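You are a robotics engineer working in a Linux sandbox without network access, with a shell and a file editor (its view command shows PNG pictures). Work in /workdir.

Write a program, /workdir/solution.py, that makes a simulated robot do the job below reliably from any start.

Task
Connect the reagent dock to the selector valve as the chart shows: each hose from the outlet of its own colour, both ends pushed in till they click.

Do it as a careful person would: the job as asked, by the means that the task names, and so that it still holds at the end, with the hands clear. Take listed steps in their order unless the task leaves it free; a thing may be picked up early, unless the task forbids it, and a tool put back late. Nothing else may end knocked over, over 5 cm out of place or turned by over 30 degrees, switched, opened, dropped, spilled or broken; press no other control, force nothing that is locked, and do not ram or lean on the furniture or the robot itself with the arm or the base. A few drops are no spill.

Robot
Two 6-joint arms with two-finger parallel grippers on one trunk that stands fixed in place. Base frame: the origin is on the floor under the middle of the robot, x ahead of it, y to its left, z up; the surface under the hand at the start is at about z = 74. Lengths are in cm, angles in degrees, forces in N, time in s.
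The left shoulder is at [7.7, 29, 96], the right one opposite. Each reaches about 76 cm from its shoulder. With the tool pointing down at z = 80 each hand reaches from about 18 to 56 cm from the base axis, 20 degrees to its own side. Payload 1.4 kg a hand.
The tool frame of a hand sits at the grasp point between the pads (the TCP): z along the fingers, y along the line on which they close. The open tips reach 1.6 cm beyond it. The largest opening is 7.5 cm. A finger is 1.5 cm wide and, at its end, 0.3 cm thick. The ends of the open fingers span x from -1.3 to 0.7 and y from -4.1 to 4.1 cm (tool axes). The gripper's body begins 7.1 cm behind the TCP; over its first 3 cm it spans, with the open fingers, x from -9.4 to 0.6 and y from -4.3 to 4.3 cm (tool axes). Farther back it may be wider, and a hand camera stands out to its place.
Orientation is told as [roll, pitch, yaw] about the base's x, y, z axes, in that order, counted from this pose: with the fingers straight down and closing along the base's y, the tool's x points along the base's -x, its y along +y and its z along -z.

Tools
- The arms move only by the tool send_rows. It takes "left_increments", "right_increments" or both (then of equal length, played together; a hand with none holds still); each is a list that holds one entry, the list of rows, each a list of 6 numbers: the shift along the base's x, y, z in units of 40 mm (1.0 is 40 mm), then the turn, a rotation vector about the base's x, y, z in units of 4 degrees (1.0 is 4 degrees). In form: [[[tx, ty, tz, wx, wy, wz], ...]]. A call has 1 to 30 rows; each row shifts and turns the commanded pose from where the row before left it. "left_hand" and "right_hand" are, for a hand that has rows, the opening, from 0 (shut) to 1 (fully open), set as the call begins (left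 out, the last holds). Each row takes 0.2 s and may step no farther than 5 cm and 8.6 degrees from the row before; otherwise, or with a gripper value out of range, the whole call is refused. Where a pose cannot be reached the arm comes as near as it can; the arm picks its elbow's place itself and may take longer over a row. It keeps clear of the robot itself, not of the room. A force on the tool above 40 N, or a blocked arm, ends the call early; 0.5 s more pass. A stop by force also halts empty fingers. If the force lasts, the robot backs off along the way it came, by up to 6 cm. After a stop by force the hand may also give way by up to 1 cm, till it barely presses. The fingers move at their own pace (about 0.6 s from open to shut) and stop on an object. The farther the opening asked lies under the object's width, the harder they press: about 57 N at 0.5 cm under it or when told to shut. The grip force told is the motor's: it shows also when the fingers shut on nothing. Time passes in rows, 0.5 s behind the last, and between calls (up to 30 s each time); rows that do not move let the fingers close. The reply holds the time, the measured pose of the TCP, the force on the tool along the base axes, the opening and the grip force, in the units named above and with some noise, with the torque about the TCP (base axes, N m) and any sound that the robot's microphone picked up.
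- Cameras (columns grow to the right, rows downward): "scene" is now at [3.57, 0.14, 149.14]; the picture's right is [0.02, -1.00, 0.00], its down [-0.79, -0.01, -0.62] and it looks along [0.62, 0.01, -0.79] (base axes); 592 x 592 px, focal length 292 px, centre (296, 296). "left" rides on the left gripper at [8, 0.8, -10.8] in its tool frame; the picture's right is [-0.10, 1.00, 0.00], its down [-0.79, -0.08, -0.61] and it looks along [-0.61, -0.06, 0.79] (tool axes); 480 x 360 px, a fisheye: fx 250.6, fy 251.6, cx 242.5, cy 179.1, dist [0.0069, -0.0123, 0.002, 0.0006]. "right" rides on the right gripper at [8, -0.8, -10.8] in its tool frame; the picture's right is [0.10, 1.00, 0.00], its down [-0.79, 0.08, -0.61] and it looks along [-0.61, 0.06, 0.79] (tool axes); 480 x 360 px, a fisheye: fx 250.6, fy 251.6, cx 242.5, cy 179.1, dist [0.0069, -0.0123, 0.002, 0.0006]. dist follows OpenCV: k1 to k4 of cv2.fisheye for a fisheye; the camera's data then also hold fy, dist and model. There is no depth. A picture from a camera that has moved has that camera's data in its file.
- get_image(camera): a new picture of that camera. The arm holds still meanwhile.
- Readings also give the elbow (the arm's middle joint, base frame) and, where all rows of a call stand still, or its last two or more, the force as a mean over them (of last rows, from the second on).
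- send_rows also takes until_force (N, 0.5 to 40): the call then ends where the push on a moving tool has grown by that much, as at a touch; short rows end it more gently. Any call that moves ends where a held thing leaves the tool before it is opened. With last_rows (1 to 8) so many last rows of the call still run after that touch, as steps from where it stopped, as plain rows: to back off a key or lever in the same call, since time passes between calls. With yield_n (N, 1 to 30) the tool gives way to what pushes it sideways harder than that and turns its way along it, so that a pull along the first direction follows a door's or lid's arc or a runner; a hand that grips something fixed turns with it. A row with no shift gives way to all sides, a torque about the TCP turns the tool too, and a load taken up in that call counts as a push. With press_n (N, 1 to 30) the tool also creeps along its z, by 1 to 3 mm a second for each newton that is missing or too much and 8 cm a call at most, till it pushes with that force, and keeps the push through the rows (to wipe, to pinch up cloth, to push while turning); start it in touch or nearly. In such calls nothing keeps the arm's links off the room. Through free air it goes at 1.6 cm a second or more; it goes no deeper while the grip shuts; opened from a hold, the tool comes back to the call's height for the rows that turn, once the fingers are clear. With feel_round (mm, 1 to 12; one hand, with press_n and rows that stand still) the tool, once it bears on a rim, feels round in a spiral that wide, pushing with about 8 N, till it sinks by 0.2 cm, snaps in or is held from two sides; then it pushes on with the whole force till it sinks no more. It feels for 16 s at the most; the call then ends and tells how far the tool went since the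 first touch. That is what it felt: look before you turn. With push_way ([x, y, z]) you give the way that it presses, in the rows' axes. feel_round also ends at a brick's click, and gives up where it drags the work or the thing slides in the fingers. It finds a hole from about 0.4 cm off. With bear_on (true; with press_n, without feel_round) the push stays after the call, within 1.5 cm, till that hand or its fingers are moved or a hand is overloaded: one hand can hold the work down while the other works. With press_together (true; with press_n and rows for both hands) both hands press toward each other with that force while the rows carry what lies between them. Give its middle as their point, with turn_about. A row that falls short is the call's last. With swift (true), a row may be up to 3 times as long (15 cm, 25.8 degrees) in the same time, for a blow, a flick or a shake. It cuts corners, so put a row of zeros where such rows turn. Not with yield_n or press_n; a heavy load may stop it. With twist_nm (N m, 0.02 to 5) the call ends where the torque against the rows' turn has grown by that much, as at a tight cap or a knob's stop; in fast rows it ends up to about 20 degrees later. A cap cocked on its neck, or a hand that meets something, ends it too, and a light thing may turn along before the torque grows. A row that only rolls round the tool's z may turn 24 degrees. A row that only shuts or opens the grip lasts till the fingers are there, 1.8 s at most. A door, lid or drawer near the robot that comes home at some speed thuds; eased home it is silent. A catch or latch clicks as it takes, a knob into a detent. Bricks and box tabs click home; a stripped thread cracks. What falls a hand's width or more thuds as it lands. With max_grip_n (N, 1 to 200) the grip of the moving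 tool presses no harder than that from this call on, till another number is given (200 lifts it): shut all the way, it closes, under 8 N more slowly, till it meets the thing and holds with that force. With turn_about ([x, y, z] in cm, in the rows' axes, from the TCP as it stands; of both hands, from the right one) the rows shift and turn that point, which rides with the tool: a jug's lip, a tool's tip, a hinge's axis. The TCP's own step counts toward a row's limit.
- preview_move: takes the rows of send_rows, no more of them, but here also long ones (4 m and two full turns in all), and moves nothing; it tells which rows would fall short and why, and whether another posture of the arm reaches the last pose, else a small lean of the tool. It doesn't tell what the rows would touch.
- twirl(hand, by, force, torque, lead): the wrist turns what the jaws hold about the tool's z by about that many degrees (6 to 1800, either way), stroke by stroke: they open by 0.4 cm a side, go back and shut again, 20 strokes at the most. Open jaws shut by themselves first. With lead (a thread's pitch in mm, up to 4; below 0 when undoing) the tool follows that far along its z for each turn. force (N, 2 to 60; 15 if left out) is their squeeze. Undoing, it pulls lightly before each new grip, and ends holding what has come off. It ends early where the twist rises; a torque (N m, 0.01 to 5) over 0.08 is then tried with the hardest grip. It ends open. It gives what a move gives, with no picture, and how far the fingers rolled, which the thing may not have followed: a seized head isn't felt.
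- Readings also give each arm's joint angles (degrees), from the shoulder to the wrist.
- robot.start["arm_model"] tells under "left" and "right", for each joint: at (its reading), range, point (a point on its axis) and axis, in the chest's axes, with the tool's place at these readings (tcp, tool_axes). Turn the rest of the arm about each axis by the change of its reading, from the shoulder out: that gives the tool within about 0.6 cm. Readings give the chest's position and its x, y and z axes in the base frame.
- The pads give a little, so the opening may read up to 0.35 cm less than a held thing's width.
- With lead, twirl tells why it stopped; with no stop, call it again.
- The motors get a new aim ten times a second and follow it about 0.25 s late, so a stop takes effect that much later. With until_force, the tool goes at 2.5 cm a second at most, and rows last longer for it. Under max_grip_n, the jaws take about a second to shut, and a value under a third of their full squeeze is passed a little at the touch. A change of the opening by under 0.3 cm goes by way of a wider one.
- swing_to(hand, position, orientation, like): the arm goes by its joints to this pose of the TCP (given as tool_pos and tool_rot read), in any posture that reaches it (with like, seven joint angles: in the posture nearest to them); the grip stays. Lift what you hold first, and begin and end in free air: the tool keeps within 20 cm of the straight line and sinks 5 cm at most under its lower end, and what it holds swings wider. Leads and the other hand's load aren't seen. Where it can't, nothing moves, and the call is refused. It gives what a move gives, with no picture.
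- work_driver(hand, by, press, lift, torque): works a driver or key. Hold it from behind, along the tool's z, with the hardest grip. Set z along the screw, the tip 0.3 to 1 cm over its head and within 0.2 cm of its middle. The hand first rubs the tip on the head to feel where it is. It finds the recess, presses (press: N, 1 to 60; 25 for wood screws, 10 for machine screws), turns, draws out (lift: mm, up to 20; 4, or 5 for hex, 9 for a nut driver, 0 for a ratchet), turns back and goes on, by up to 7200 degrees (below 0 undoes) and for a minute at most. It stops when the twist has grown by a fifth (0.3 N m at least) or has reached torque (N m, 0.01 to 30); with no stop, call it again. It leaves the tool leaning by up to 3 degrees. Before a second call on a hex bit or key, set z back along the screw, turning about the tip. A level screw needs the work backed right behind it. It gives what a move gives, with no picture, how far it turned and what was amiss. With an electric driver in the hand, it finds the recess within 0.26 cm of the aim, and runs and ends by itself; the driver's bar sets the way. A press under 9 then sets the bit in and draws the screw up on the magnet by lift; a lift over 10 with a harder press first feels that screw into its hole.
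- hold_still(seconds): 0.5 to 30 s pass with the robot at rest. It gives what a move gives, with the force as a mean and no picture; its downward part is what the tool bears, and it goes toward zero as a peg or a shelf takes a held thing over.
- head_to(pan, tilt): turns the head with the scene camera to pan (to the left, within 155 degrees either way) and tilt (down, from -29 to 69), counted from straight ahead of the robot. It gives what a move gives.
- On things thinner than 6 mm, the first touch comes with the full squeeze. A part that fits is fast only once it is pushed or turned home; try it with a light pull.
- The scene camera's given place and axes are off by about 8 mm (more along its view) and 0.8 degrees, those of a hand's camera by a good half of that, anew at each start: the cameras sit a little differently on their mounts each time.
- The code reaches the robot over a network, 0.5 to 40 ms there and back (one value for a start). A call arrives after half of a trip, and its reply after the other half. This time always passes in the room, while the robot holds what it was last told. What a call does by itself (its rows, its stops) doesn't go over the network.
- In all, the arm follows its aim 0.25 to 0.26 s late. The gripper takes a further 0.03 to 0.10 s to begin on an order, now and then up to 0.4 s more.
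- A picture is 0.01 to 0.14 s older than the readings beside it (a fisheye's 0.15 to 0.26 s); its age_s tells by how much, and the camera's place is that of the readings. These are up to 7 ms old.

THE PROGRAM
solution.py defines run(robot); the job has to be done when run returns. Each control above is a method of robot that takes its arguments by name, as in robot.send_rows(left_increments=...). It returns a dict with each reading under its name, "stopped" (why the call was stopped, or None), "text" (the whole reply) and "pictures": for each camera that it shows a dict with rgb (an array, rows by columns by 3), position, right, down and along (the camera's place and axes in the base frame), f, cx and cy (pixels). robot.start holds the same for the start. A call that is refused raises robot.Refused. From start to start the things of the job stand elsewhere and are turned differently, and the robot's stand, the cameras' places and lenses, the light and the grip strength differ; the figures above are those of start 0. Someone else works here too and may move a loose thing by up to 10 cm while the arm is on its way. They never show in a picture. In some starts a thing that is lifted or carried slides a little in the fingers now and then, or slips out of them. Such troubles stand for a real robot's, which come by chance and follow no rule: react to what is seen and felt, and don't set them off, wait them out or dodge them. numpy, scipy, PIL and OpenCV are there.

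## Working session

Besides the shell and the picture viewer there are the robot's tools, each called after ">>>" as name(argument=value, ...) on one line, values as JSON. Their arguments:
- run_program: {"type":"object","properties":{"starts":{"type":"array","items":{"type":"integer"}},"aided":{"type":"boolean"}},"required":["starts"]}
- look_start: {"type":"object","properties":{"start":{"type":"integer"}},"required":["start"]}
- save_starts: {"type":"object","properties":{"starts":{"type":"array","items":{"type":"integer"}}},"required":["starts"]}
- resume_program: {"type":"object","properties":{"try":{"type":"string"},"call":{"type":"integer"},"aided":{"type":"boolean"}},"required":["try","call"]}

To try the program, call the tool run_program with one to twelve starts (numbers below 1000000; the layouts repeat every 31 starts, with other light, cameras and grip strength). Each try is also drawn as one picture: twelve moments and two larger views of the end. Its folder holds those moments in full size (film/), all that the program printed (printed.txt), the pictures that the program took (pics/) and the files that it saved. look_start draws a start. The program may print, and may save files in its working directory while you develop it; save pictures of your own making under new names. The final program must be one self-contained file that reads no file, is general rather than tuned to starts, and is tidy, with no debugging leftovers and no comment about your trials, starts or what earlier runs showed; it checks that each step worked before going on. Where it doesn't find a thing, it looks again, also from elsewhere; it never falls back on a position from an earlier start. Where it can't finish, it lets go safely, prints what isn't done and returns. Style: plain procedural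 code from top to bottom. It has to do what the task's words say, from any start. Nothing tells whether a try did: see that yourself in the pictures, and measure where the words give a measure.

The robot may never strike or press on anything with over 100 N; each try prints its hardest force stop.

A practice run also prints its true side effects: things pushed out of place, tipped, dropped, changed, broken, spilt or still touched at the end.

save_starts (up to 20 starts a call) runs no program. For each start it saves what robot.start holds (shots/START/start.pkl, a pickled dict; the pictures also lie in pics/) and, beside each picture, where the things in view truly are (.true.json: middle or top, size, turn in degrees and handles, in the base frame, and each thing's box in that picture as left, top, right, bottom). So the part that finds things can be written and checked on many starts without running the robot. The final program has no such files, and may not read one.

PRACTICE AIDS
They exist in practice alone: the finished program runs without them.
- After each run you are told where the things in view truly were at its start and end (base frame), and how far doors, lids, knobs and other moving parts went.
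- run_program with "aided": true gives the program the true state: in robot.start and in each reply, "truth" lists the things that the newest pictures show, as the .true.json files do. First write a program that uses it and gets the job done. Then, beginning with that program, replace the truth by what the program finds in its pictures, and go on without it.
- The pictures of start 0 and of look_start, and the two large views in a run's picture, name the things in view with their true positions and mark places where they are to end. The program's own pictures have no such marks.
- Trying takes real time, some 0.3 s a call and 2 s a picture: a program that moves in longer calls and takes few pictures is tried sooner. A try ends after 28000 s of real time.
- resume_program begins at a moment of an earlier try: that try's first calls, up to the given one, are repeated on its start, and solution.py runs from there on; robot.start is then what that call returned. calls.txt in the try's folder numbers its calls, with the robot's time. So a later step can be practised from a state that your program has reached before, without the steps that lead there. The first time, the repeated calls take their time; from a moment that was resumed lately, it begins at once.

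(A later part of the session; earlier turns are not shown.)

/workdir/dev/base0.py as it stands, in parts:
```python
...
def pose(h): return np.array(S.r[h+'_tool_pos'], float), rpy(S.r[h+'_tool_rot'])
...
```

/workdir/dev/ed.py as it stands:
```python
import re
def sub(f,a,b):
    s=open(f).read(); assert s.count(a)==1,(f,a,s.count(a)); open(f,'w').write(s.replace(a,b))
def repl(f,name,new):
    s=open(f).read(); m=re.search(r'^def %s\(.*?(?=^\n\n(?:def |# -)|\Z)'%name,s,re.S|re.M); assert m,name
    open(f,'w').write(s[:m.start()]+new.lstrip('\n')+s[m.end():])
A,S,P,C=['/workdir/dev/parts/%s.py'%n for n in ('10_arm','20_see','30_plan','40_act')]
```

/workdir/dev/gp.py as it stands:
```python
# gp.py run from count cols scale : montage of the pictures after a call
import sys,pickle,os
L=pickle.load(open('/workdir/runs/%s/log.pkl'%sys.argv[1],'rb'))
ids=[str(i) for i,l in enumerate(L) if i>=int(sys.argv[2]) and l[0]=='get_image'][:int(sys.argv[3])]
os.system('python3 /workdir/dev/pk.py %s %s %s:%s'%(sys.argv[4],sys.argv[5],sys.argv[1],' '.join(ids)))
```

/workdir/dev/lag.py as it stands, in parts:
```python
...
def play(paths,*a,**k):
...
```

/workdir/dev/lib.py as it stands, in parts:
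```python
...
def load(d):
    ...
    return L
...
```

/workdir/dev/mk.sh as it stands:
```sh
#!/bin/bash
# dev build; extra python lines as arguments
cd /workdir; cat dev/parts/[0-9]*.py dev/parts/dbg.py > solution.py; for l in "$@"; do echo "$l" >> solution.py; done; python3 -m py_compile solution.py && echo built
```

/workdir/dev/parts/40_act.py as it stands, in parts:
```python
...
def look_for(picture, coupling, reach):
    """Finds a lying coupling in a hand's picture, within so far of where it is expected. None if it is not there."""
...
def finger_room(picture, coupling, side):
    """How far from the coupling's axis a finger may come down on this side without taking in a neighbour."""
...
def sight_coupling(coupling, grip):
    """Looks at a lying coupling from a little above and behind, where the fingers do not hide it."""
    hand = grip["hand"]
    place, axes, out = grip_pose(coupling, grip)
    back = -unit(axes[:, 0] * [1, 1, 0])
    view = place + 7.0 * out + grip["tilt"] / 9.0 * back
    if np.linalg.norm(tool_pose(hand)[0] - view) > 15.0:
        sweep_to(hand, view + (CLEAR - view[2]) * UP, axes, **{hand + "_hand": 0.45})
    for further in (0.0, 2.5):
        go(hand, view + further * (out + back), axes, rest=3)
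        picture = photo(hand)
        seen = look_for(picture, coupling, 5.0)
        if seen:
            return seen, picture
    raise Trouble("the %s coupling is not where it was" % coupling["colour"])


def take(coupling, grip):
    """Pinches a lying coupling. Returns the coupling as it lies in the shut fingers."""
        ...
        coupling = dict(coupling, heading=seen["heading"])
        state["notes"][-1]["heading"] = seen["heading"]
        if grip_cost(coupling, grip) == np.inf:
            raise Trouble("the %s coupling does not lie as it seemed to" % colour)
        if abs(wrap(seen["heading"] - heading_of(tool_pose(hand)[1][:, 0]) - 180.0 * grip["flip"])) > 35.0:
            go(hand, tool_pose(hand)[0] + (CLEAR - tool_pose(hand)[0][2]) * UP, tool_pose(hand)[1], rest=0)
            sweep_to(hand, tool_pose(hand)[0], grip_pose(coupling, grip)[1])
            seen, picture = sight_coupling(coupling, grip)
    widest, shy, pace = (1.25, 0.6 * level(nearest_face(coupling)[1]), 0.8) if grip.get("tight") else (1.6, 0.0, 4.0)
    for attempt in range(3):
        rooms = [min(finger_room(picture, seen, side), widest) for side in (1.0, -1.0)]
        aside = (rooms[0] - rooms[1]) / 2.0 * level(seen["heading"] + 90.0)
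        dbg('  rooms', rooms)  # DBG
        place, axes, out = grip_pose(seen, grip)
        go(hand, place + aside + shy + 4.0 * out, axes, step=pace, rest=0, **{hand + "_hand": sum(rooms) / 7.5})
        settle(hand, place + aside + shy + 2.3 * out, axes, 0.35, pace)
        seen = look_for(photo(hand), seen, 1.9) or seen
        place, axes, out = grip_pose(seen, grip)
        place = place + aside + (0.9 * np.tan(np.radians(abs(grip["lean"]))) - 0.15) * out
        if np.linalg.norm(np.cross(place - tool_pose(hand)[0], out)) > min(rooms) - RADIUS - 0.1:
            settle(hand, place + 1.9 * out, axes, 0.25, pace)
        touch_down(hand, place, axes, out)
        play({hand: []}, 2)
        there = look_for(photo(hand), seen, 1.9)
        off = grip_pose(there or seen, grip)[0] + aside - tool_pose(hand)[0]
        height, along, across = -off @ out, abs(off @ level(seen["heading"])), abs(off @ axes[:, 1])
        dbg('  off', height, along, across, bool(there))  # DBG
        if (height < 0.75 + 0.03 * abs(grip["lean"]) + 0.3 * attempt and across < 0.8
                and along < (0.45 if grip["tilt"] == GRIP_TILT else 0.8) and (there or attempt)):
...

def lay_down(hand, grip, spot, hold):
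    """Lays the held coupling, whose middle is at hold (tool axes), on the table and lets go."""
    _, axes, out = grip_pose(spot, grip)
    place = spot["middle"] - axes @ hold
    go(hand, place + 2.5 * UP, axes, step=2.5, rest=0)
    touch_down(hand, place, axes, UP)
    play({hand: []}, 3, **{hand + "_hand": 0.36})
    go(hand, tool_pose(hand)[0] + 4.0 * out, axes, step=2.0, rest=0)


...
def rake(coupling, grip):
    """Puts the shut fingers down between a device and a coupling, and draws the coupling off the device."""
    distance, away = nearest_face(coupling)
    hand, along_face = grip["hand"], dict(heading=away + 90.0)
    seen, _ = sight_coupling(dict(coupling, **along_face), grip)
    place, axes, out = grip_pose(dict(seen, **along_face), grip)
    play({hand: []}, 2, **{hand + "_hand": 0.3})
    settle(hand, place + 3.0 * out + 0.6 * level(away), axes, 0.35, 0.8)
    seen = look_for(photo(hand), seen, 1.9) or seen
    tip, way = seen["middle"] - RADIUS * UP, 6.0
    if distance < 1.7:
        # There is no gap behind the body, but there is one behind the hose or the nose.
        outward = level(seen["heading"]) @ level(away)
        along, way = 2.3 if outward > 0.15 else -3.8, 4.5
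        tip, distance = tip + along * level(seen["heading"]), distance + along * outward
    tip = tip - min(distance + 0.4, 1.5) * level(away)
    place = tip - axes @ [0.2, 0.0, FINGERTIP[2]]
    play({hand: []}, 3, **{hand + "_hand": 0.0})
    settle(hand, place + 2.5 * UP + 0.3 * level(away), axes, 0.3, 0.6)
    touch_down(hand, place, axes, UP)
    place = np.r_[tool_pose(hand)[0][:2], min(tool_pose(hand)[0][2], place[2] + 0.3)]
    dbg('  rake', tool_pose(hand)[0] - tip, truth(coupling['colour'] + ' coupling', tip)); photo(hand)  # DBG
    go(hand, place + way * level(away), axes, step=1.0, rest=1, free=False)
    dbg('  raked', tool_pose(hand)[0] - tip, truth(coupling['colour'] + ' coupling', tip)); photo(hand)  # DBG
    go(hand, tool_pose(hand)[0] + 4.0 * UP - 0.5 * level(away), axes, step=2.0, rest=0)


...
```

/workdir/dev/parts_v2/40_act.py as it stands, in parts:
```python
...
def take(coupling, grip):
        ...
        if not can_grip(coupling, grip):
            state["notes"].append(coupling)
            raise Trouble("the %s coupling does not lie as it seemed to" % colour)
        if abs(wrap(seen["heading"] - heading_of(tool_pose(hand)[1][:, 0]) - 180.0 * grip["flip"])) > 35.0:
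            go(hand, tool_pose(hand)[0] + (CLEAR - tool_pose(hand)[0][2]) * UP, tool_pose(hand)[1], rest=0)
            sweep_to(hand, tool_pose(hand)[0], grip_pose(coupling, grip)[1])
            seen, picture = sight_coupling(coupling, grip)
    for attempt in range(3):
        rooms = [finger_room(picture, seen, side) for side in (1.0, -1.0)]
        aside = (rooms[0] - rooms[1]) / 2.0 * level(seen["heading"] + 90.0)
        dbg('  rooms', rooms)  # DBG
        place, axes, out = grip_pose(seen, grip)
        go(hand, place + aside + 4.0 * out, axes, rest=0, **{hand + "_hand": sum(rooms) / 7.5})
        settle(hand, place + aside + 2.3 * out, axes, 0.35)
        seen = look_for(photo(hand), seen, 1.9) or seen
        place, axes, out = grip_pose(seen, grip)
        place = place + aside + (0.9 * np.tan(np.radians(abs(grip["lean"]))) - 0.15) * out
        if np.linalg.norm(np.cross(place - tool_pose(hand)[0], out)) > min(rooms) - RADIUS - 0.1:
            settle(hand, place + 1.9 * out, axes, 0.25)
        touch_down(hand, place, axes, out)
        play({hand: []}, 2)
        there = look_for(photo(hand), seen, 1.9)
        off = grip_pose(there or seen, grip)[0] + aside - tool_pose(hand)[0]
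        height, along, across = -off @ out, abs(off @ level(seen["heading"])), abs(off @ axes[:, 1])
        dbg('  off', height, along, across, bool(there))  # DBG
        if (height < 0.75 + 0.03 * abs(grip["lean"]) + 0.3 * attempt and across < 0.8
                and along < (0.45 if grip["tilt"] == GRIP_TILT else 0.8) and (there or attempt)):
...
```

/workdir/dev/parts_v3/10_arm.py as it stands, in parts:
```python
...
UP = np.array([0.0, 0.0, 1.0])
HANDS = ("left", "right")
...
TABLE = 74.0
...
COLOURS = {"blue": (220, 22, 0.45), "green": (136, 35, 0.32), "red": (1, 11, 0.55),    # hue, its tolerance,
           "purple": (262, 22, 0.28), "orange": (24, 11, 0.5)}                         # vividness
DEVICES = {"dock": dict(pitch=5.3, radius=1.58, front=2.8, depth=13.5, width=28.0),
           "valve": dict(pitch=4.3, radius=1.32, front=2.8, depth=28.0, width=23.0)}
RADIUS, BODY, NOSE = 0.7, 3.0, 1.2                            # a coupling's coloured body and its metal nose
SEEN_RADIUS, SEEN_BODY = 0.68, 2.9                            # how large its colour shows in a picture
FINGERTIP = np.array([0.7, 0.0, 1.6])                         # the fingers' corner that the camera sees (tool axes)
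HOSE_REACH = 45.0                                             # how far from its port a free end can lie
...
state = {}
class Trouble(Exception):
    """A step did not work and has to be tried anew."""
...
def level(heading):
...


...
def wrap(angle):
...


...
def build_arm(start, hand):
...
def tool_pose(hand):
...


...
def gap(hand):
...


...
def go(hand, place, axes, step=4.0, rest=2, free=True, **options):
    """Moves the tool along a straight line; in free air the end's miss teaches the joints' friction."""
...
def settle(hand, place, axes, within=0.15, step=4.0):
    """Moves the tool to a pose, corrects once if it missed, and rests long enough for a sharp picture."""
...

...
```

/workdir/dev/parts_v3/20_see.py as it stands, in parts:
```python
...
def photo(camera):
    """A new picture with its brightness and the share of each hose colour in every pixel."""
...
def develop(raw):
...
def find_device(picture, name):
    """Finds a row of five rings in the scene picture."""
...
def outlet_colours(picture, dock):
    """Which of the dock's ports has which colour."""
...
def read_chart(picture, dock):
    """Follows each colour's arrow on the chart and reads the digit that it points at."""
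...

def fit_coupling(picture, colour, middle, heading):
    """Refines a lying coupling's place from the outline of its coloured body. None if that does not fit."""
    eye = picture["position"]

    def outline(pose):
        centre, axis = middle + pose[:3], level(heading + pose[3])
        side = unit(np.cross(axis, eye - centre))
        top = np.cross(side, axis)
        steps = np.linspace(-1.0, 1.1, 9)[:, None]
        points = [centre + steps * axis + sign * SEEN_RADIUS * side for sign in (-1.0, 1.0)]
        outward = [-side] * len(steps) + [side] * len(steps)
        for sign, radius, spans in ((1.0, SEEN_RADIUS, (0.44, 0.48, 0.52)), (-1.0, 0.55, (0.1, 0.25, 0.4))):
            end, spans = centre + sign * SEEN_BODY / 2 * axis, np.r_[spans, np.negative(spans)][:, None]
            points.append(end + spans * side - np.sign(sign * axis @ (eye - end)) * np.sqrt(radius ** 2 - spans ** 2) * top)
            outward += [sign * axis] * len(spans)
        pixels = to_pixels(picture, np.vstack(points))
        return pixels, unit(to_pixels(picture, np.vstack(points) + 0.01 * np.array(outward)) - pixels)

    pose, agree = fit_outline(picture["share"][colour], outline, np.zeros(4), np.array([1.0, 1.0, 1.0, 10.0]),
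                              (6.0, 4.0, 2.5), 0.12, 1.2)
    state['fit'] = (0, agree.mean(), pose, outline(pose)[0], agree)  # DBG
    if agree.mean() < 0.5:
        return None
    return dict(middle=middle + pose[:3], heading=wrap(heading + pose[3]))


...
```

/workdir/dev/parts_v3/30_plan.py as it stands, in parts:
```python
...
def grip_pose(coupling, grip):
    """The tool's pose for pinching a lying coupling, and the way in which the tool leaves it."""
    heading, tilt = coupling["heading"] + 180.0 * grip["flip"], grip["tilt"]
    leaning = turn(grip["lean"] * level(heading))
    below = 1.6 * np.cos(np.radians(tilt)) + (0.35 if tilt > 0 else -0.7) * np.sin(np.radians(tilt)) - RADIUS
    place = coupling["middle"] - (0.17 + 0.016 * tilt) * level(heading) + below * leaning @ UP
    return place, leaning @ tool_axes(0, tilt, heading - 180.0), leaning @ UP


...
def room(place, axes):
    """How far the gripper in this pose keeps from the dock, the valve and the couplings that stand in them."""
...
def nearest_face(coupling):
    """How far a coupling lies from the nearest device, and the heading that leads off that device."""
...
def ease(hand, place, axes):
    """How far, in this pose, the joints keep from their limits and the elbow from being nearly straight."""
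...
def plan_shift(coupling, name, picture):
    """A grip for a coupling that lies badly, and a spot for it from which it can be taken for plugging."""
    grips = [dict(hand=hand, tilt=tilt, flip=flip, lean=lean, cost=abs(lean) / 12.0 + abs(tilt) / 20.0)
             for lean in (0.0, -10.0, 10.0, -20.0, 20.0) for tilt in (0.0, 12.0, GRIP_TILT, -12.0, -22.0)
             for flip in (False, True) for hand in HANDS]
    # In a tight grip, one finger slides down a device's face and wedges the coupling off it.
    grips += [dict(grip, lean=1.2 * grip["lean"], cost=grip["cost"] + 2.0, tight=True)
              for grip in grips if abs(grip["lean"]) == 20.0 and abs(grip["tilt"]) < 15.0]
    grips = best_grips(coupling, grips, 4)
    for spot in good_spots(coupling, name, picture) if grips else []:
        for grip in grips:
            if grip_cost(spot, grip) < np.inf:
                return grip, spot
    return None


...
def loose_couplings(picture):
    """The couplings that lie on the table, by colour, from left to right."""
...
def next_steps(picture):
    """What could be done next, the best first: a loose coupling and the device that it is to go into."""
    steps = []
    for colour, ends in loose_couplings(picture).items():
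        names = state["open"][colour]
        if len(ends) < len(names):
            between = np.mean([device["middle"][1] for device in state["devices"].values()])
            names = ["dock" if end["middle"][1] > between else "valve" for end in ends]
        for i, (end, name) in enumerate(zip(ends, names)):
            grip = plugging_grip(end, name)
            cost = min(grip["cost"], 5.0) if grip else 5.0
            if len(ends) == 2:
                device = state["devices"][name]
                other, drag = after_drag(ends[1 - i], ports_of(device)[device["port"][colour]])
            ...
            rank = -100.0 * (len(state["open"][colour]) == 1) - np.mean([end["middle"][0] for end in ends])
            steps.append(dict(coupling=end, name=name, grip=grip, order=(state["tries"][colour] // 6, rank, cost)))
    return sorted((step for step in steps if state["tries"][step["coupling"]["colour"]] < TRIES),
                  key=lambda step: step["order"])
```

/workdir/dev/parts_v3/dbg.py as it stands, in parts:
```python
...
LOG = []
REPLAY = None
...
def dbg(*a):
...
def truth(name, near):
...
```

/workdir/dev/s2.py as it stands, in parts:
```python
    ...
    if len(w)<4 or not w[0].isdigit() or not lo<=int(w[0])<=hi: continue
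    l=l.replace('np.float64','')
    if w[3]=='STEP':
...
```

```bash
cd /workdir; cat > /tmp/e.py <<'EOF'
exec(open('/workdir/dev/ed.py').read())
sub(A,'''FINGERTIP =''','''NECK = 2.8                                                    # how far behind its middle the hose leaves its collar
FINGERTIP =''')
sub(P,'''    place = coupling["middle"] - (0.17 + 0.016 * tilt) * level(heading) + below * leaning @ UP
''','''    place = (coupling["middle"] - NECK * grip.get("tight", False) * level(coupling["heading"])
             - (0.17 + 0.016 * tilt) * level(heading) + below * leaning @ UP)
''')
sub(P,'''    # In a tight grip, one finger slides down a device's face and wedges the coupling off it.
    grips += [dict(grip, lean=1.2 * grip["lean"], cost=grip["cost"] + 2.0, tight=True)
              for grip in grips if abs(grip["lean"]) == 20.0 and abs(grip["tilt"]) < 15.0]
''','''    # In a tight grip, one finger slides down a device's face to the coupling's neck.
    grips += [dict(grip, cost=grip["cost"] + 2.0, tight=True)
              for grip in grips if abs(grip["lean"]) == 20.0 and abs(grip["tilt"]) < 15.0]
''')
sub(P,'''            steps.append(dict(coupling=end, name=name, grip=grip, order=(state["tries"][colour] // 6, rank, cost)))
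''','''            steps.append(dict(coupling=end, name=name, grip=grip, order=(len(end.get("tried", [])) // 4, rank, cost)))
''')
sub(C,'''    widest, shy, pace = (1.25, 0.6 * level(nearest_face(coupling)[1]), 0.8) if grip.get("tight") else (1.6, 0.0, 4.0)
''','')
sub(C,'rooms = [min(finger_room(picture, seen, side), widest) for side in (1.0, -1.0)]','rooms = [finger_room(picture, seen, side) for side in (1.0, -1.0)]')
sub(C,'''        go(hand, place + aside + shy + 4.0 * out, axes, step=pace, rest=0, **{hand + "_hand": sum(rooms) / 7.5})
        settle(hand, place + aside + shy + 2.3 * out, axes, 0.35, pace)
''','''        go(hand, place + aside + 4.0 * out, axes, rest=0, **{hand + "_hand": sum(rooms) / 7.5})
        settle(hand, place + aside + 2.3 * out, axes, 0.35)
''')
sub(C,'settle(hand, place + 1.9 * out, axes, 0.25, pace)','settle(hand, place + 1.9 * out, axes, 0.25)')
sub(C,'''def lay_down(''','''def take_by_neck(coupling, grip):
    """Pinches the hose right behind a coupling that lies against a device, for there a finger has room."""
    hand, away = grip["hand"], level(nearest_face(coupling)[1])
    seen, _ = sight_coupling(coupling, grip)
    place, axes, out = grip_pose(seen, grip)
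    go(hand, place + 4.0 * out + 0.5 * away, axes, step=1.0, rest=0, **{hand + "_hand": 0.22})
    settle(hand, place + 2.5 * out + 0.5 * away, axes, 0.35, 0.8)
    seen = look_for(photo(hand), seen, 1.9) or seen
    place, axes, out = grip_pose(seen, grip)
    place = place + 0.35 * away
    settle(hand, place + 2.0 * UP, axes, 0.25, 0.5)
    dbg('  over neck', tool_pose(hand)[0] - place, state['reading'][hand + '_force']); photo(hand)  # DBG
    go(hand, place - 1.3 * UP, axes, step=0.4, free=False)
    dbg('  at neck', tool_pose(hand)[0] - place, state['reading'][hand + '_force'], truth(coupling['colour'] + ' coupling', place)); photo(hand)  # DBG
    play({hand: []}, 5, **{hand + "_hand": 0.0})
    dbg('  gap', gap(hand), tool_pose(hand)[0] - place)  # DBG
    seen = look_for(photo(hand), seen, 1.9) or seen
    if gap(hand) < 0.1:
        raise Trouble("the fingers did not get the %s hose" % coupling["colour"])
    return seen


def lay_down(''')
sub(C,'''    hand = grip["hand"]
    seen = take(coupling, grip)
    place, axes = tool_pose(hand)
    go(hand, place + 2.5''','''    hand = grip["hand"]
    seen = take_by_neck(coupling, grip) if grip.get("tight") else take(coupling, grip)
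    place, axes = tool_pose(hand)
    go(hand, place + 2.5''')
EOF
python3 /tmp/e.py; cat > dev/x7.py <<'EOF'
_c=connect_one
def connect_one():
    return len(LOG)<REPLAY[1]+STOP and _c()
EOF
dev/mk.sh "REPLAY=('runs/037_start26',133);STOP=60" "$(cat dev/x7.py)"
```

```text
built
```

>>> resume_program(try="037_start26", call=133, aided=true)

```text
start 26: the program ran to its end; ended at 316 s after 60 calls; force stops 0; side effects: none; picture: runs/042_start26/film.png
truly, at the start (base frame, cm): blue hose middle [37.3, 7.3, 74.4]; blue coupling middle [37.0, 34.5, 74.7], turned 1.0 degrees; blue coupling middle [43.3, -18.5, 75.1], turned 30.0 degrees; green hose middle [43.5, 3.0, 74.2]; green coupling middle [43.8, 30.3, 74.7], turned 1.0 degrees; green coupling middle [43.8, -24.2, 74.7], turned 7.0 degrees; red hose middle [31.4, 3.8, 74.3]; red coupling middle [32.6, 31.1, 74.7], turned -1.0 degrees; red coupling middle [30.6, -23.4, 74.6], turned -2.0 degrees; purple hose middle [41.5, -3.8, 74.3]; purple coupling middle [47.1, 21.8, 74.7], turned 13.0 degrees; purple coupling middle [35.1, -29.8, 74.6], turned -4.0 degrees; orange hose middle [41.8, -7.3, 74.4]; orange coupling middle [40.8, 20.0, 74.7], turned 1.0 degrees; orange coupling middle [43.8, -34.4, 74.6], turned 4.0 degrees; reagent dock middle [58.5, 21.4, 77.3], turned -92.0 degrees
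truly, at the end (base frame, cm): blue hose middle [43.3, 10.4, 74.7]; blue coupling middle [34.3, 34.7, 74.6], turned -170.0 degrees; blue coupling middle [37.7, -11.2, 74.6], turned -62.0 degrees; green hose middle [51.4, 10.1, 80.8]; green coupling middle [54.8, 26.8, 81.4], turned -161.0 degrees; green coupling middle [51.5, -8.1, 81.4], turned -173.0 degrees; red hose middle [31.4, 3.8, 74.3]; red coupling middle [32.6, 31.1, 74.7], turned -1.0 degrees; red coupling middle [30.6, -23.4, 74.6], turned -2.0 degrees; purple hose middle [49.2, 9.2, 77.9]; purple coupling middle [50.3, 35.1, 75.1], turned 43.0 degrees; purple coupling middle [50.3, -12.1, 81.7], turned 103.0 degrees; orange hose middle [46.3, 5.0, 74.7]; orange coupling middle [37.0, 29.6, 74.6], turned 33.0 degrees; orange coupling middle [45.4, -21.3, 74.6], turned -14.0 degrees; head block middle [35.0, 57.6, 74.7], turned -90.0 degrees
On the way aside: the arm was stopped: stopped in row 21 (left hand): the held thing left the tool; the commanded pose is now the measured one
Trying again: the fingers did not get the purple hose
Not done: the blue hose is not in the dock.
Not done: the blue hose is not in the valve.
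Not done: the red hose is not in the dock.
Not done: the red hose is not in the valve.
Not done: the purple hose is not in the dock.
Not done: the orange hose is not in the dock.
Not done: the orange hose is not in the valve.
```

```bash
cd /workdir; awk '$1>=133' runs/042_start26/dbg.txt | cut -c1-230 | grep -v "follow\|feel" | sed 's/np.float64//g; s/array//g'| head -30; python3 dev/s2.py 042_start26 133 999; python3 dev/gp.py 042_start26 135 6 3 0.9
```

```text
 134   262  184.0 STEP purple dock [51.55 17.5  74.7 ] 95.05 {'hand': 'left', 'tilt': 0.0, 'flip': False, 'lean': 26.0, 'cost': 0.0} rake  true ([50.8, 18.4, 74.9], 177.0, 78)
 137   271  220.7   look (([50.55, 18.75, 73.47]), 96) agree 0.63 true ([50.8, 18.4, 74.9], 177.0, 78)
 140   276  224.8   look (([50.67, 18.66, 73.91]), 100) agree 0.67 true ([50.8, 18.4, 74.9], 177.0, 78)
 143   280  229.9     down 1.7 0.14 [ 0.04 -0.16  0.  ] [0.2, -0.2, 4.1]
 144   281  231.0     down 0.7 -0.07 [-0.12  0.07  0.  ] [-1.1, -1.0, 3.2]
 145   284  232.1     down 0.0 0.3 [ 0.03 -0.01  0.  ] [-2.9, -0.5, 6.1]
 145   284  232.1   rake [-0.66  0.22  1.74] ([50.9, 18.4, 75.0], 179.0, 73)
 147   290  234.0   raked [-5.29  0.26  1.69] ([51.0, 18.5, 74.9], -177.0, 78)
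 153   302  242.1 STEP purple dock [51.55 17.5  74.7 ] 93.54 {'hand': 'left', 'tilt': 0.0, 'flip': False, 'lean': 26.0, 'cost': 0.0} rake  true ([51.0, 18.5, 74.9], -177.0, 78)
 156   309  252.3   look (([52.58, 20.44, 69.97]), 99) agree 0.67 true ([51.0, 18.5, 74.9], -177.0, 78)
 160   319  259.0   look None agree 0.47 true ([50.9, 18.5, 74.8], -179.0, 82)
 160   319  259.0   look None agree 0.43 true ([50.9, 18.5, 74.8], -179.0, 82)
 164   333  267.9     down 3.7 0.6 [-2.26 -2.59  0.  ] [-22.0, -0.4, 18.0]
 165   337  270.2     down 2.7 1.58 [-2.22 -2.54  0.  ] [-26.6, 0.7, 24.9]
 165   337  270.2   rake [-2.91 -2.31  5.72] ([50.6, 18.8, 74.8], 171.0, 83)
 167   345  272.7   raked [-3.45 -2.79  5.16] ([50.7, 18.7, 74.8], 178.0, 87)
 171   380  280.4 TROUBLE park the arm was stopped: stopped in row 21 (left hand): the held thing left the tool; the commanded pose is now the measured one
 175   394  288.1 STEP purple dock [52.05 34.   74.7 ] 65.55 {'hand': 'left', 'tilt': -12.0, 'flip': True, 'lean': 20.0, 'cost': 4.266666666666667, 'tight': True} shift (([46.8, 22.8, 74.7]), 68.68577253544674) true ([51.2, 3
 178   401  297.1   look (([51.15, 34.71, 73.38]), 66) agree 1.0 true ([51.2, 35.0, 75.1], 128.0, 110)
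 182   405  301.7   look None agree 0.47 true ([51.2, 35.0, 75.1], 128.0, 110)
 183   407  303.7   over neck [ 0.21 -0.03  2.08] [-8.3, -0.6, 3.2]
 185   411  306.6   at neck [0.24 0.08 0.86] [-6.3, 1.1, 19.7] ([51.2, 35.0, 75.1], 129.0, 110)
 187   416  308.5   gap 0.0 [0.92 0.03 0.8 ]
 188   418  308.5 TROUBLE the fingers did not get the purple hose
 193   427  315.6 END {'blue': ['dock', 'valve'], 'green': [], 'red': ['dock', 'valve'], 'purple': ['dock'], 'orange': ['dock', 'valve']} {'blue': 0, 'green': 2, 'red': 0, 'purple': 4, 'orange': 0}
== 042_start26 
134 pur d 52,18 h95 z74.9 rake l t0 l26
153 pur d 52,18 h94 z74.9 rake l t0 l26 !171 park row 21 held thing left tool
175 pur d 52,34 h66 z75.1 shift l t-12f l20T >47,23 h69 !188 fingers did not get purple hose
```

View /workdir/v/a.png

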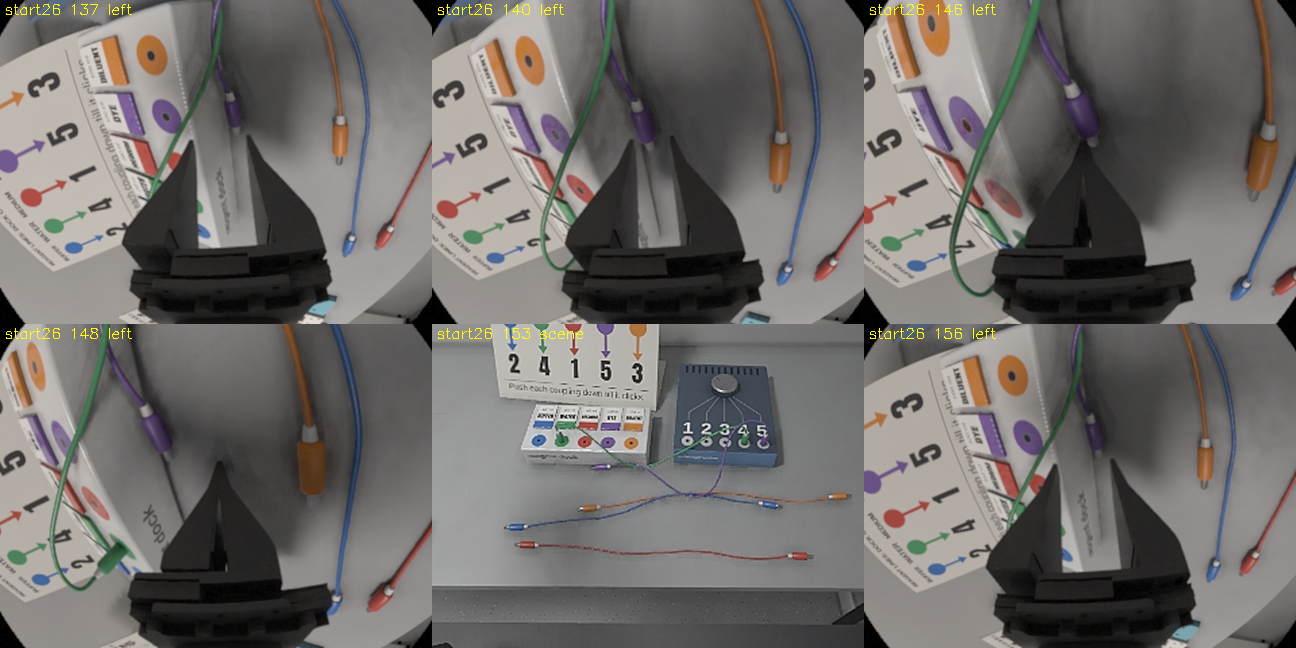

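```bash
cd /workdir; python3 - <<'EOF'
import glob,re,numpy as np
for d in sorted(glob.glob('runs/037_*')):
    R={'l':[], 'r':[]}; first=True
    for l in open(d+'/dbg.txt'):
        w=l.split()
        if len(w)<5: continue
        l=l.replace('np.float64','')
        if w[3]=='STEP':
            m=re.search(r"'hand': '(.)",l); h=m[1] if m else 'l'; k=0; col=w[4]
        if w[3]=='look' and 'array' in l and 'true (' in l:
            n=[float(x) for x in re.findall(r'-?\d+\.?\d*',l[l.index('array'):])]
            R[h].append((k,n[2]-n[7],n[4],n[2],col,int(w[0]))); k+=1
    s=d[9:]
    for h in 'lr':
        for k in (0,1,2):
            e=np.array([r[1] for r in R[h] if r[0]==k]); s+=' | %s%d %5.2f ±%.2f'%(h,k,np.median(e),1.48*np.median(abs(e-np.median(e))))
    print(s)
    for h in 'lr':
        m=np.median([r[1] for r in R[h]])
        out=[(r[5],r[4][:3],r[0],round(float(r[1]-m),1),r[2]) for r in R[h] if abs(r[1]-m)>0.8]
        if out: print('     ',h,out)
EOF
```

```text
start14 | l0  0.27 ±0.44 | l1  0.30 ±0.51 | l2  0.36 ±0.45 | r0  0.98 ±0.40 | r1  0.69 ±0.41 | r2  0.44 ±0.28
      l [(24, 'pur', 3, -1.0, 0.67)]
      r [(271, 'ora', 0, 0.9, 1.0)]
start15 | l0  0.38 ±0.24 | l1  0.31 ±0.12 | l2  0.40 ±0.18 | r0  0.52 ±0.50 | r1  0.40 ±0.52 | r2  0.28 ±0.30
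      l [(14, 'pur', 0, -1.6, 0.93), (17, 'pur', 1, -0.9, 0.77), (23, 'pur', 3, -1.7, 0.7)]
      r [(186, 'pur', 2, 1.0, 0.8)]
start17 | l0 -0.15 ±0.43 | l1  0.06 ±0.28 | l2  0.22 ±0.25 | r0  0.41 ±0.18 | r1  0.29 ±0.38 | r2  0.20 ±0.05
      l [(502, 'red', 0, 1.3, 1.0), (511, 'red', 2, 0.8, 0.8)]
      r [(98, 'pur', 0, -0.8, 1.0), (102, 'pur', 1, -0.8, 0.77), (109, 'pur', 3, -0.9, 0.9), (287, 'ora', 0, 0.9, 1.0)]
start18 | l0  0.23 ±0.47 | l1  0.42 ±0.24 | l2  0.38 ±0.25 | r0 -0.01 ±0.08 | r1 -0.12 ±0.15 | r2 -0.01 ±0.17
      l [(462, 'red', 0, -0.8, 1.0)]
start19 | l0  0.49 ±0.13 | l1  0.54 ±0.09 | l2  0.54 ±0.07 | r0  0.41 ±0.12 | r1  0.28 ±0.44 | r2  0.23 ±0.07
start20 | l0  0.73 ±0.19 | l1  0.76 ±0.31 | l2  0.77 ±0.21 | r0  0.30 ±0.18 | r1  0.03 ±0.19 | r2  0.06 ±0.09
      l [(78, 'pur', 0, -1.4, 1.0), (82, 'pur', 1, -1.3, 1.0), (88, 'pur', 2, -1.1, 1.0), (90, 'pur', 3, -1.2, 0.87)]
start23 | l0  0.45 ±0.06 | l1  0.50 ±0.10 | l2  0.60 ±0.13 | r0 -0.05 ±0.19 | r1 -0.06 ±0.13 | r2  0.00 ±0.01
start24 | l0 -0.54 ±0.90 | l1 -0.40 ±0.43 | l2 -0.43 ±0.47 | r0  0.07 ±0.19 | r1  0.11 ±0.23 | r2 -0.05 ±0.24
      l [(163, 'blu', 5, 1.3, 0.77), (187, 'blu', 2, 1.0, 0.77), (211, 'blu', 2, -1.3, 0.63), (231, 'blu', 3, 0.9, 1.0), (242, 'blu', 6, 0.8, 1.0), (311, 'gre', 0, -1.0, 1.0), (429, 'red', 0, 1.1, 1.0), (468, 'red', 0, 0.9, 0.8), (476, 'blu', 0, 1.7, 1.0), (479, 'blu', 1, 1.2, 1.0), (486, 'blu', 2, 1.3, 0.87), (488, 'blu', 3, 0.8, 0.87), (565, 'blu', 0, -0.8, 1.0), (778, 'red', 3, -1.0, 0.77), (793, 'red', 0, 2.0, 1.0), (797, 'red', 1, 1.3, 1.0), (803, 'red', 2, 1.1, 0.77), (805, 'red', 3, 1.2, 0.97), (868, 'red', 3, -0.8, 0.83), (908, 'red', 0, 1.5, 1.0), (912, 'red', 1, 1.3, 1.0), (918, 'red', 2, 1.3, 1.0), (920, 'red', 3, 1.4, 0.97)]
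start25 | l0  0.21 ±0.09 | l1  0.31 ±0.12 | l2  0.35 ±0.09 | r0  0.55 ±0.13 | r1  0.34 ±0.05 | r2  0.25 ±0.04
start26 | l0 -0.70 ±1.10 | l1 -0.46 ±0.99 | l2 -0.10 ±0.93 | r0  0.31 ±0.36 | r1 -0.02 ±0.56 | r2  0.02 ±0.26
      l [(56, 'gre', 0, 0.9, 1.0), (60, 'gre', 1, 0.9, 1.0), (66, 'gre', 2, 1.1, 1.0), (68, 'gre', 3, 0.9, 1.0), (184, 'pur', 1, -2.9, 0.83), (190, 'pur', 2, -2.8, 0.57), (311, 'ora', 0, 1.2, 1.0), (315, 'ora', 1, 1.2, 1.0), (322, 'ora', 2, 0.8, 1.0), (324, 'ora', 3, 0.9, 0.93), (477, 'ora', 1, 1.0, 1.0), (484, 'ora', 2, 1.1, 1.0), (486, 'ora', 3, 1.0, 1.0), (589, 'blu', 0, 1.1, 1.0), (592, 'blu', 1, 1.1, 1.0), (597, 'blu', 2, 1.3, 1.0), (599, 'blu', 3, 1.1, 1.0), (672, 'red', 0, 1.3, 1.0), (675, 'red', 1, 1.3, 1.0), (681, 'red', 2, 1.4, 1.0), (683, 'red', 3, 1.4, 1.0)]
      r [(519, 'blu', 0, 0.8, 1.0)]
start27 | l0 -0.29 ±0.38 | l1  0.16 ±0.12 | l2  0.17 ±0.28 | r0  1.41 ±0.31 | r1  0.99 ±0.30 | r2  0.92 ±0.04
start28 | l0  0.68 ±0.44 | l1  0.45 ±0.26 | l2  0.46 ±0.36 | r0  1.16 ±0.23 | r1  0.48 ±0.36 | r2  0.23 ±0.19
      l [(276, 'ora', 0, 0.8, 0.8), (301, 'ora', 6, -1.6, 0.73)]
      r [(57, 'pur', 0, -1.2, 1.0), (61, 'pur', 1, -1.4, 0.93), (66, 'pur', 2, -0.8, 0.9), (68, 'pur', 3, -1.2, 0.97), (316, 'ora', 0, 1.0, 1.0), (356, 'blu', 0, 0.9, 1.0), (463, 'red', 0, 0.8, 1.0), (474, 'red', 3, 0.9, 1.0)]
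```

```bash
cd /workdir; cat > /tmp/e.py <<'EOF'
exec(open('/workdir/dev/ed.py').read())
sub(S,'''    return dict(middle=middle + pose[:3], heading=wrap(heading + pose[3]))
''','''    # A coupling in the shade looks thinner and so farther off, but it cannot lie under the table.
    ray = middle + pose[:3] - eye
    height = np.clip(eye[2] + ray[2], TABLE + RADIUS - 0.4, TABLE + RADIUS + 1.9)
    return dict(middle=eye + ray * (height - eye[2]) / ray[2], heading=wrap(heading + pose[3]))
''')
sub(P,'''    grips += [dict(grip, cost=grip["cost"] + 2.0, tight=True)
              for grip in grips if abs(grip["lean"]) == 20.0 and abs(grip["tilt"]) < 15.0]
''','''    grips += [dict(grip, lean=more * grip["lean"], cost=grip["cost"] + 2.0 * more, tight=True)
              for grip in grips if abs(grip["lean"]) == 20.0 and abs(grip["tilt"]) < 15.0 for more in (1.0, 1.3)]
''')
sub(C,'''    go(hand, tool_pose(hand)[0] + 4.0 * UP - 0.5 * level(away), axes, step=2.0, rest=0)
''','''    go(hand, tool_pose(hand)[0] + 4.0 * UP - 0.5 * level(away), axes, step=2.0, rest=0, **{hand + "_hand": 0.36})
''')
EOF
python3 /tmp/e.py; cat dev/lib.py; cat > /tmp/t.py <<'EOF'
import sys,glob,os,pickle
os.chdir('/tmp')
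for _f in sorted(glob.glob('/workdir/dev/parts/[0-9]*.py'))+['/workdir/dev/parts/dbg.py']: exec(compile(open(_f).read(),_f,'exec'))
np.set_printoptions(precision=1,suppress=True,linewidth=220)
L=pickle.load(open('/workdir/runs/037_start26/log.pkl','rb'))
for h in HANDS: state[h]=build_arm(L[0][2],h)
sc=[i for i,l in enumerate(L) if l[0]=='get_image' and l[1]['camera']=='scene']
p=develop(L[sc[0]][2]['pictures']['scene']); dock,valve=find_device(p,'dock'),find_device(p,'valve')
dock['port'],valve['port']=outlet_colours(p,dock),read_chart(p,dock)
state.update(devices=dict(dock=dock,valve=valve),notes=[],open={c:list(DEVICES) for c in COLOURS})
state['open'].update(green=[],purple=['dock'])
p=develop(L[134][2]['pictures']['scene'])
c=loose_couplings(p)['purple'][0]; print(c,nearest_face(c))
for lean in (20,26,-20,-26):
  for flip in (False,True):
    for tilt in (0,12,-12):
      g=dict(hand='left',tilt=tilt,flip=flip,lean=lean,cost=0,tight=True); pl,ax,out=grip_pose(c,g); d,a=nearest_face(c)
      print(lean,flip,tilt,'room %.2f'%room(pl+max(2.6-d,0)*level(a),ax),'ease %.1f %.1f'%(ease('left',pl,ax),ease('left',pl+6*out,ax)))
print(plan_shift(c,'dock',p))
EOF
python3 /tmp/t.py
```

```text
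import pickle,sys,glob,os
for _f in sorted(glob.glob('/workdir/dev/parts/[0-9]*.py')): exec(compile(open(_f).read(),_f,'exec'))
np.set_printoptions(precision=2,suppress=True,linewidth=220)
def load(d):
    L=pickle.load(open(f'/workdir/runs/{d}/log.pkl','rb'))
    state.update(reading=L[0][2],clicked=False,notes=[])
    if 'arm_model' in L[0][2]:
        for h in HANDS: state[h]=build_arm(L[0][2],h)
    return L
import json
def layout(s):
    T=[]
    for f in sorted(glob.glob(f'/workdir/shots/{s%31}/pics/*.true.json')):
        j=json.load(open(f)); j=j if isinstance(j,list) else j.get('things',j)
        for t in j:
            if not any(t['name']==o['name'] and np.linalg.norm(np.array(t['centre'])-o['centre'])<.5 for o in T): T.append(t)
    return T
class Fake:
    def __init__(s,pic): s.pic=pic
    def get_image(s,camera): return {'pictures':{camera:s.pic}}
def pics(L):
    for i,(n,k,r) in enumerate(L):
        if 'left_tool_pos' in r: state['reading']=r
        if n=='get_image':
            state['robot']=Fake(r['pictures'][k['camera']]); yield i,k['camera']
def draw(p,sc=2,g=.7):
    a=cv2.resize((255*(p['rgb'][...,::-1]/255.)**g).astype(np.uint8),None,fx=sc,fy=sc,interpolation=cv2.INTER_CUBIC)
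    if 'fit' in state:
        for q,k in zip(*state['fit'][3:]): cv2.circle(a,tuple(int(v) for v in (q+.5)*sc),1,(0,255,255) if k else (0,0,255),-1)
    return a
def sheet(ims,cols,f='/workdir/v/a.png'):
    ims=list(ims)
    while len(ims)%cols: ims.append(0*ims[0])
    cv2.imwrite(f,np.vstack([np.hstack(ims[i:i+cols]) for i in range(0,len(ims),cols)]))
def dbg(*a): pass
def truth(*a): return None
{'middle': array([51.6, 17.5, 74.7]), 'heading': np.float64(95.12547613789269), 'colour': 'purple'} (np.float64(0.5397099134380929), np.float64(178.0))
20 False 0 room -2.62 ease 0.0 0.0
20 False 12 room -2.67 ease 0.0 0.0
20 False -12 room -2.31 ease 0.0 0.0
20 True 0 room 0.46 ease 8.1 7.0
20 True 12 room 0.52 ease 12.8 12.0
20 True -12 room 0.48 ease 2.1 0.8
26 False 0 room -2.91 ease 0.0 0.0
26 False 12 room -3.19 ease 0.0 0.0
26 False -12 room -2.70 ease 0.0 0.0
26 True 0 room 0.46 ease 8.1 6.7
26 True 12 room 0.53 ease 12.9 11.8
26 True -12 room 0.47 ease 1.8 0.0
-20 False 0 room 0.23 ease 58.4 57.6
-20 False 12 room -0.38 ease 51.3 45.4
-20 False -12 room 0.52 ease 54.1 55.3
-20 True 0 room -2.04 ease 0.0 0.0
-20 True 12 room -2.07 ease 0.8 0.0
-20 True -12 room -2.17 ease 0.0 0.0
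-26 False 0 room 0.46 ease 58.4 60.3
-26 False 12 room 0.15 ease 61.0 55.4
-26 False -12 room 0.54 ease 53.9 55.5
-26 True 0 room -2.58 ease 0.0 0.0
-26 True 12 room -2.74 ease 0.0 0.0
-26 True -12 room -2.70 ease 0.0 0.0
None
```

```bash
cd /workdir; cat > /tmp/e.py <<'EOF'
exec(open('/workdir/dev/ed.py').read())
sub(P,'''    distance, away = nearest_face(coupling)
    give = max(2.6 - distance, 0.0) * level(away) * grip.get("tight", False)
''','''    distance, away = nearest_face(dict(middle=place))
    give = max(3.1 - distance, 0.0) * level(away) * grip.get("tight", False)
''')
EOF
python3 /tmp/e.py; sed -i 's/d,a=nearest_face(c)/d,a=nearest_face(dict(middle=pl))/; s/2.6-d/3.1-d/' /tmp/t.py; python3 /tmp/t.py | grep -v "room -2\|room -1"; dev/mk.sh "REPLAY=('runs/037_start26',133);STOP=60" "$(cat dev/x7.py)" '_fc=fit_coupling' "$(sed -n '/^def fit_coupling/,/^def fingertip_ray/p' dev/parts_v3/20_see.py | head -n -1 | sed 's/def fit_coupling/def _fc_old/')" 'def fit_coupling(*a): return (_fc_old if len(LOG)<=REPLAY[1] else _fc)(*a)'
```

```text
{'middle': array([51.6, 17.5, 74.7]), 'heading': np.float64(95.12547613789269), 'colour': 'purple'} (np.float64(0.5397099134380929), np.float64(178.0))
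20 True 0 room 0.98 ease 8.1 7.0
20 True 12 room 1.00 ease 12.8 12.0
20 True -12 room 0.98 ease 2.1 0.8
26 True 0 room 0.89 ease 8.1 6.7
26 True 12 room 0.93 ease 12.9 11.8
26 True -12 room 0.89 ease 1.8 0.0
-20 False 0 room 0.79 ease 58.4 57.6
-20 False 12 room 0.20 ease 51.3 45.4
-20 False -12 room 1.02 ease 54.1 55.3
-26 False 0 room 0.93 ease 58.4 60.3
-26 False 12 room 0.63 ease 61.0 55.4
-26 False -12 room 0.94 ease 53.9 55.5
({'hand': 'left', 'tilt': 0.0, 'flip': False, 'lean': -26.0, 'cost': 4.266666666666667, 'tight': True}, {'colour': 'purple', 'middle': array([43.8, 22.8, 74.7]), 'heading': 96.18546992413442, 'cost': np.float64(11.021461462267169)})
built
```

>>> resume_program(try="037_start26", call=133, aided=true)

```text
start 26: the program ran to its end; ended at 300 s after 61 calls; force stops 0; side effects: none; picture: runs/043_start26/film.png
truly, at the start (base frame, cm): blue hose middle [37.3, 7.3, 74.4]; blue coupling middle [37.0, 34.5, 74.7], turned 1.0 degrees; blue coupling middle [43.3, -18.5, 75.1], turned 30.0 degrees; green hose middle [43.5, 3.0, 74.2]; green coupling middle [43.8, 30.3, 74.7], turned 1.0 degrees; green coupling middle [43.8, -24.2, 74.7], turned 7.0 degrees; red hose middle [31.4, 3.8, 74.3]; red coupling middle [32.6, 31.1, 74.7], turned -1.0 degrees; red coupling middle [30.6, -23.4, 74.6], turned -2.0 degrees; purple hose middle [41.5, -3.8, 74.3]; purple coupling middle [47.1, 21.8, 74.7], turned 13.0 degrees; purple coupling middle [35.1, -29.8, 74.6], turned -4.0 degrees; orange hose middle [41.8, -7.3, 74.4]; orange coupling middle [40.8, 20.0, 74.7], turned 1.0 degrees; orange coupling middle [43.8, -34.4, 74.6], turned 4.0 degrees; reagent dock middle [58.5, 21.4, 77.3], turned -92.0 degrees
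truly, at the end (base frame, cm): blue hose middle [41.2, 7.6, 74.5]; blue coupling middle [36.4, 34.2, 74.6], turned -177.0 degrees; blue coupling middle [41.7, -19.0, 74.7], turned 168.0 degrees; green hose middle [53.0, 6.7, 81.0]; green coupling middle [56.1, 25.9, 81.4], turned -151.0 degrees; green coupling middle [53.9, -13.9, 81.4], turned -160.0 degrees; red hose middle [31.4, 3.8, 74.3]; red coupling middle [32.6, 31.1, 74.7], turned -1.0 degrees; red coupling middle [30.6, -23.4, 74.6], turned -2.0 degrees; purple hose middle [49.3, -1.5, 78.3]; purple coupling middle [48.4, 21.5, 74.7], turned -158.0 degrees; purple coupling middle [53.7, -18.2, 81.4], turned 110.0 degrees; orange hose middle [43.8, -7.2, 74.3]; orange coupling middle [40.8, 19.7, 74.7], turned 11.0 degrees; orange coupling middle [43.8, -34.4, 74.6], turned 2.0 degrees; head block middle [35.0, 57.6, 74.7], turned -90.0 degrees
Trying again: the fingers did not get the purple hose
Trying again: the fingers did not get the purple hose
Not done: the blue hose is not in the dock.
Not done: the blue hose is not in the valve.
Not done: the red hose is not in the dock.
Not done: the red hose is not in the valve.
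Not done: the purple hose is not in the dock.
Not done: the orange hose is not in the dock.
Not done: the orange hose is not in the valve.
```

```bash
cd /workdir; awk '$1>=133' runs/043_start26/dbg.txt | cut -c1-230 | grep -v "follow\|feel" | sed 's/np.float64//g; s/array//g'| head -24; python3 dev/s2.py 043_start26 133 999; python3 dev/gp.py 043_start26 135 6 3 0.9
```

```text
 134    43  184.0 STEP purple dock [51.55 17.5  74.7 ] 94.98 {'hand': 'left', 'tilt': 0.0, 'flip': False, 'lean': -20.0, 'cost': 3.666666666666667, 'tight': True} shift (([43.8, 22.8, 74.7]), 96.09262203154529) true ([50.8, 1
 137    49  220.4   look (([50.56, 19.55, 74.3 ]), 91) agree 1.0 true ([50.8, 18.4, 74.9], 177.0, 78)
 140    53  224.1   look (([50.86, 19.3 , 74.3 ]), 93) agree 1.0 true ([50.8, 18.4, 74.9], 177.0, 78)
 142    58  227.6   over neck [-0.48  0.04  1.9 ] [-13.5, 3.5, 3.4]
 144    65  230.6   at neck [-0.56  0.07 -0.08] [-7.4, 1.6, 13.5] ([50.8, 18.6, 75.0], 179.0, 102)
 146    70  232.5   gap 0.0 [ 0.28 -0.18 -0.27]
 147    72  232.5   look (([50.99, 19.33, 74.3 ]), 96) agree 0.67 true ([50.7, 18.4, 75.1], 178.0, 110)
 147    72  232.5 TROUBLE the fingers did not get the purple hose
 152    87  239.6 STEP purple dock [53.05 19.   74.7 ] 92.19 {'hand': 'left', 'tilt': 0.0, 'flip': False, 'lean': -20.0, 'cost': 3.666666666666667, 'tight': True} shift (([45.8, 22.8, 74.7]), 94.60656897920923) true ([52.3, 2
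 155    92  248.3   look (([51.94, 21.09, 74.3 ]), 89) agree 1.0 true ([52.3, 20.1, 74.7], 178.0, 90)
 159    97  253.3   look (([52.22, 20.97, 74.3 ]), 90) agree 1.0 true ([52.3, 20.1, 74.7], 178.0, 90)
 160   100  255.4   over neck [-0.17 -0.03  2.08] [-9.6, 3.3, 3.3]
 162   106  258.3   at neck [-0.06 -0.15 -0.15] [-9.2, 2.2, 10.5] ([52.3, 20.1, 74.9], -177.0, 100)
 164   112  260.1   gap 0.0 [ 0.61 -0.32 -0.35]
 165   113  260.1   look (([52.41, 20.76, 74.3 ]), 104) agree 0.67 true ([52.2, 19.9, 75.1], -175.0, 110)
 165   113  260.1 TROUBLE the fingers did not get the purple hose
 170   127  267.2 STEP purple dock [54.3  19.25 74.7 ] 94.74 {'hand': 'left', 'tilt': 0.0, 'flip': False, 'lean': -20.0, 'cost': 3.666666666666667, 'tight': True} shift (([46.8, 20.8, 74.7]), 99.90817486758748) true ([53.5, 2
 173   132  276.3   look (([53.19, 21.64, 74.3 ]), 92) agree 1.0 true ([53.5, 20.6, 74.6], -179.0, 90)
 176   135  279.5   look (([53.48, 21.57, 74.3 ]), 94) agree 1.0 true ([53.5, 20.6, 74.6], -179.0, 90)
 177   139  281.5   over neck [-0.19 -0.03  1.98] [-11.1, 2.9, 2.4]
 179   146  284.4   at neck [ 0.03 -0.15 -0.12] [-9.4, 1.6, 10.6] ([53.6, 20.4, 74.9], -174.0, 99)
 181   152  286.2   gap 0.5 [ 0.27 -0.2  -0.32]
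 182   154  286.2   look (([53.52, 21.13, 74.3 ]), 98) agree 0.67 true ([53.3, 20.3, 75.1], -177.0, 110)
 185   163  289.8     down 1.7 -0.02 [ 0.29 -0.01  0.  ] [2.0, -0.4, 3.2]
== 043_start26 
134 pur d 52,18 h95 z74.9 shift l t0 l-20T >44,23 h96 !147 fingers did not get purple hose
152 pur d 53,19 h92 shift l t0 l-20T >46,23 h95 !165 fingers did not get purple hose
170 pur d 54,19 h95 shift l t0 l-20T >47,21 h100
```

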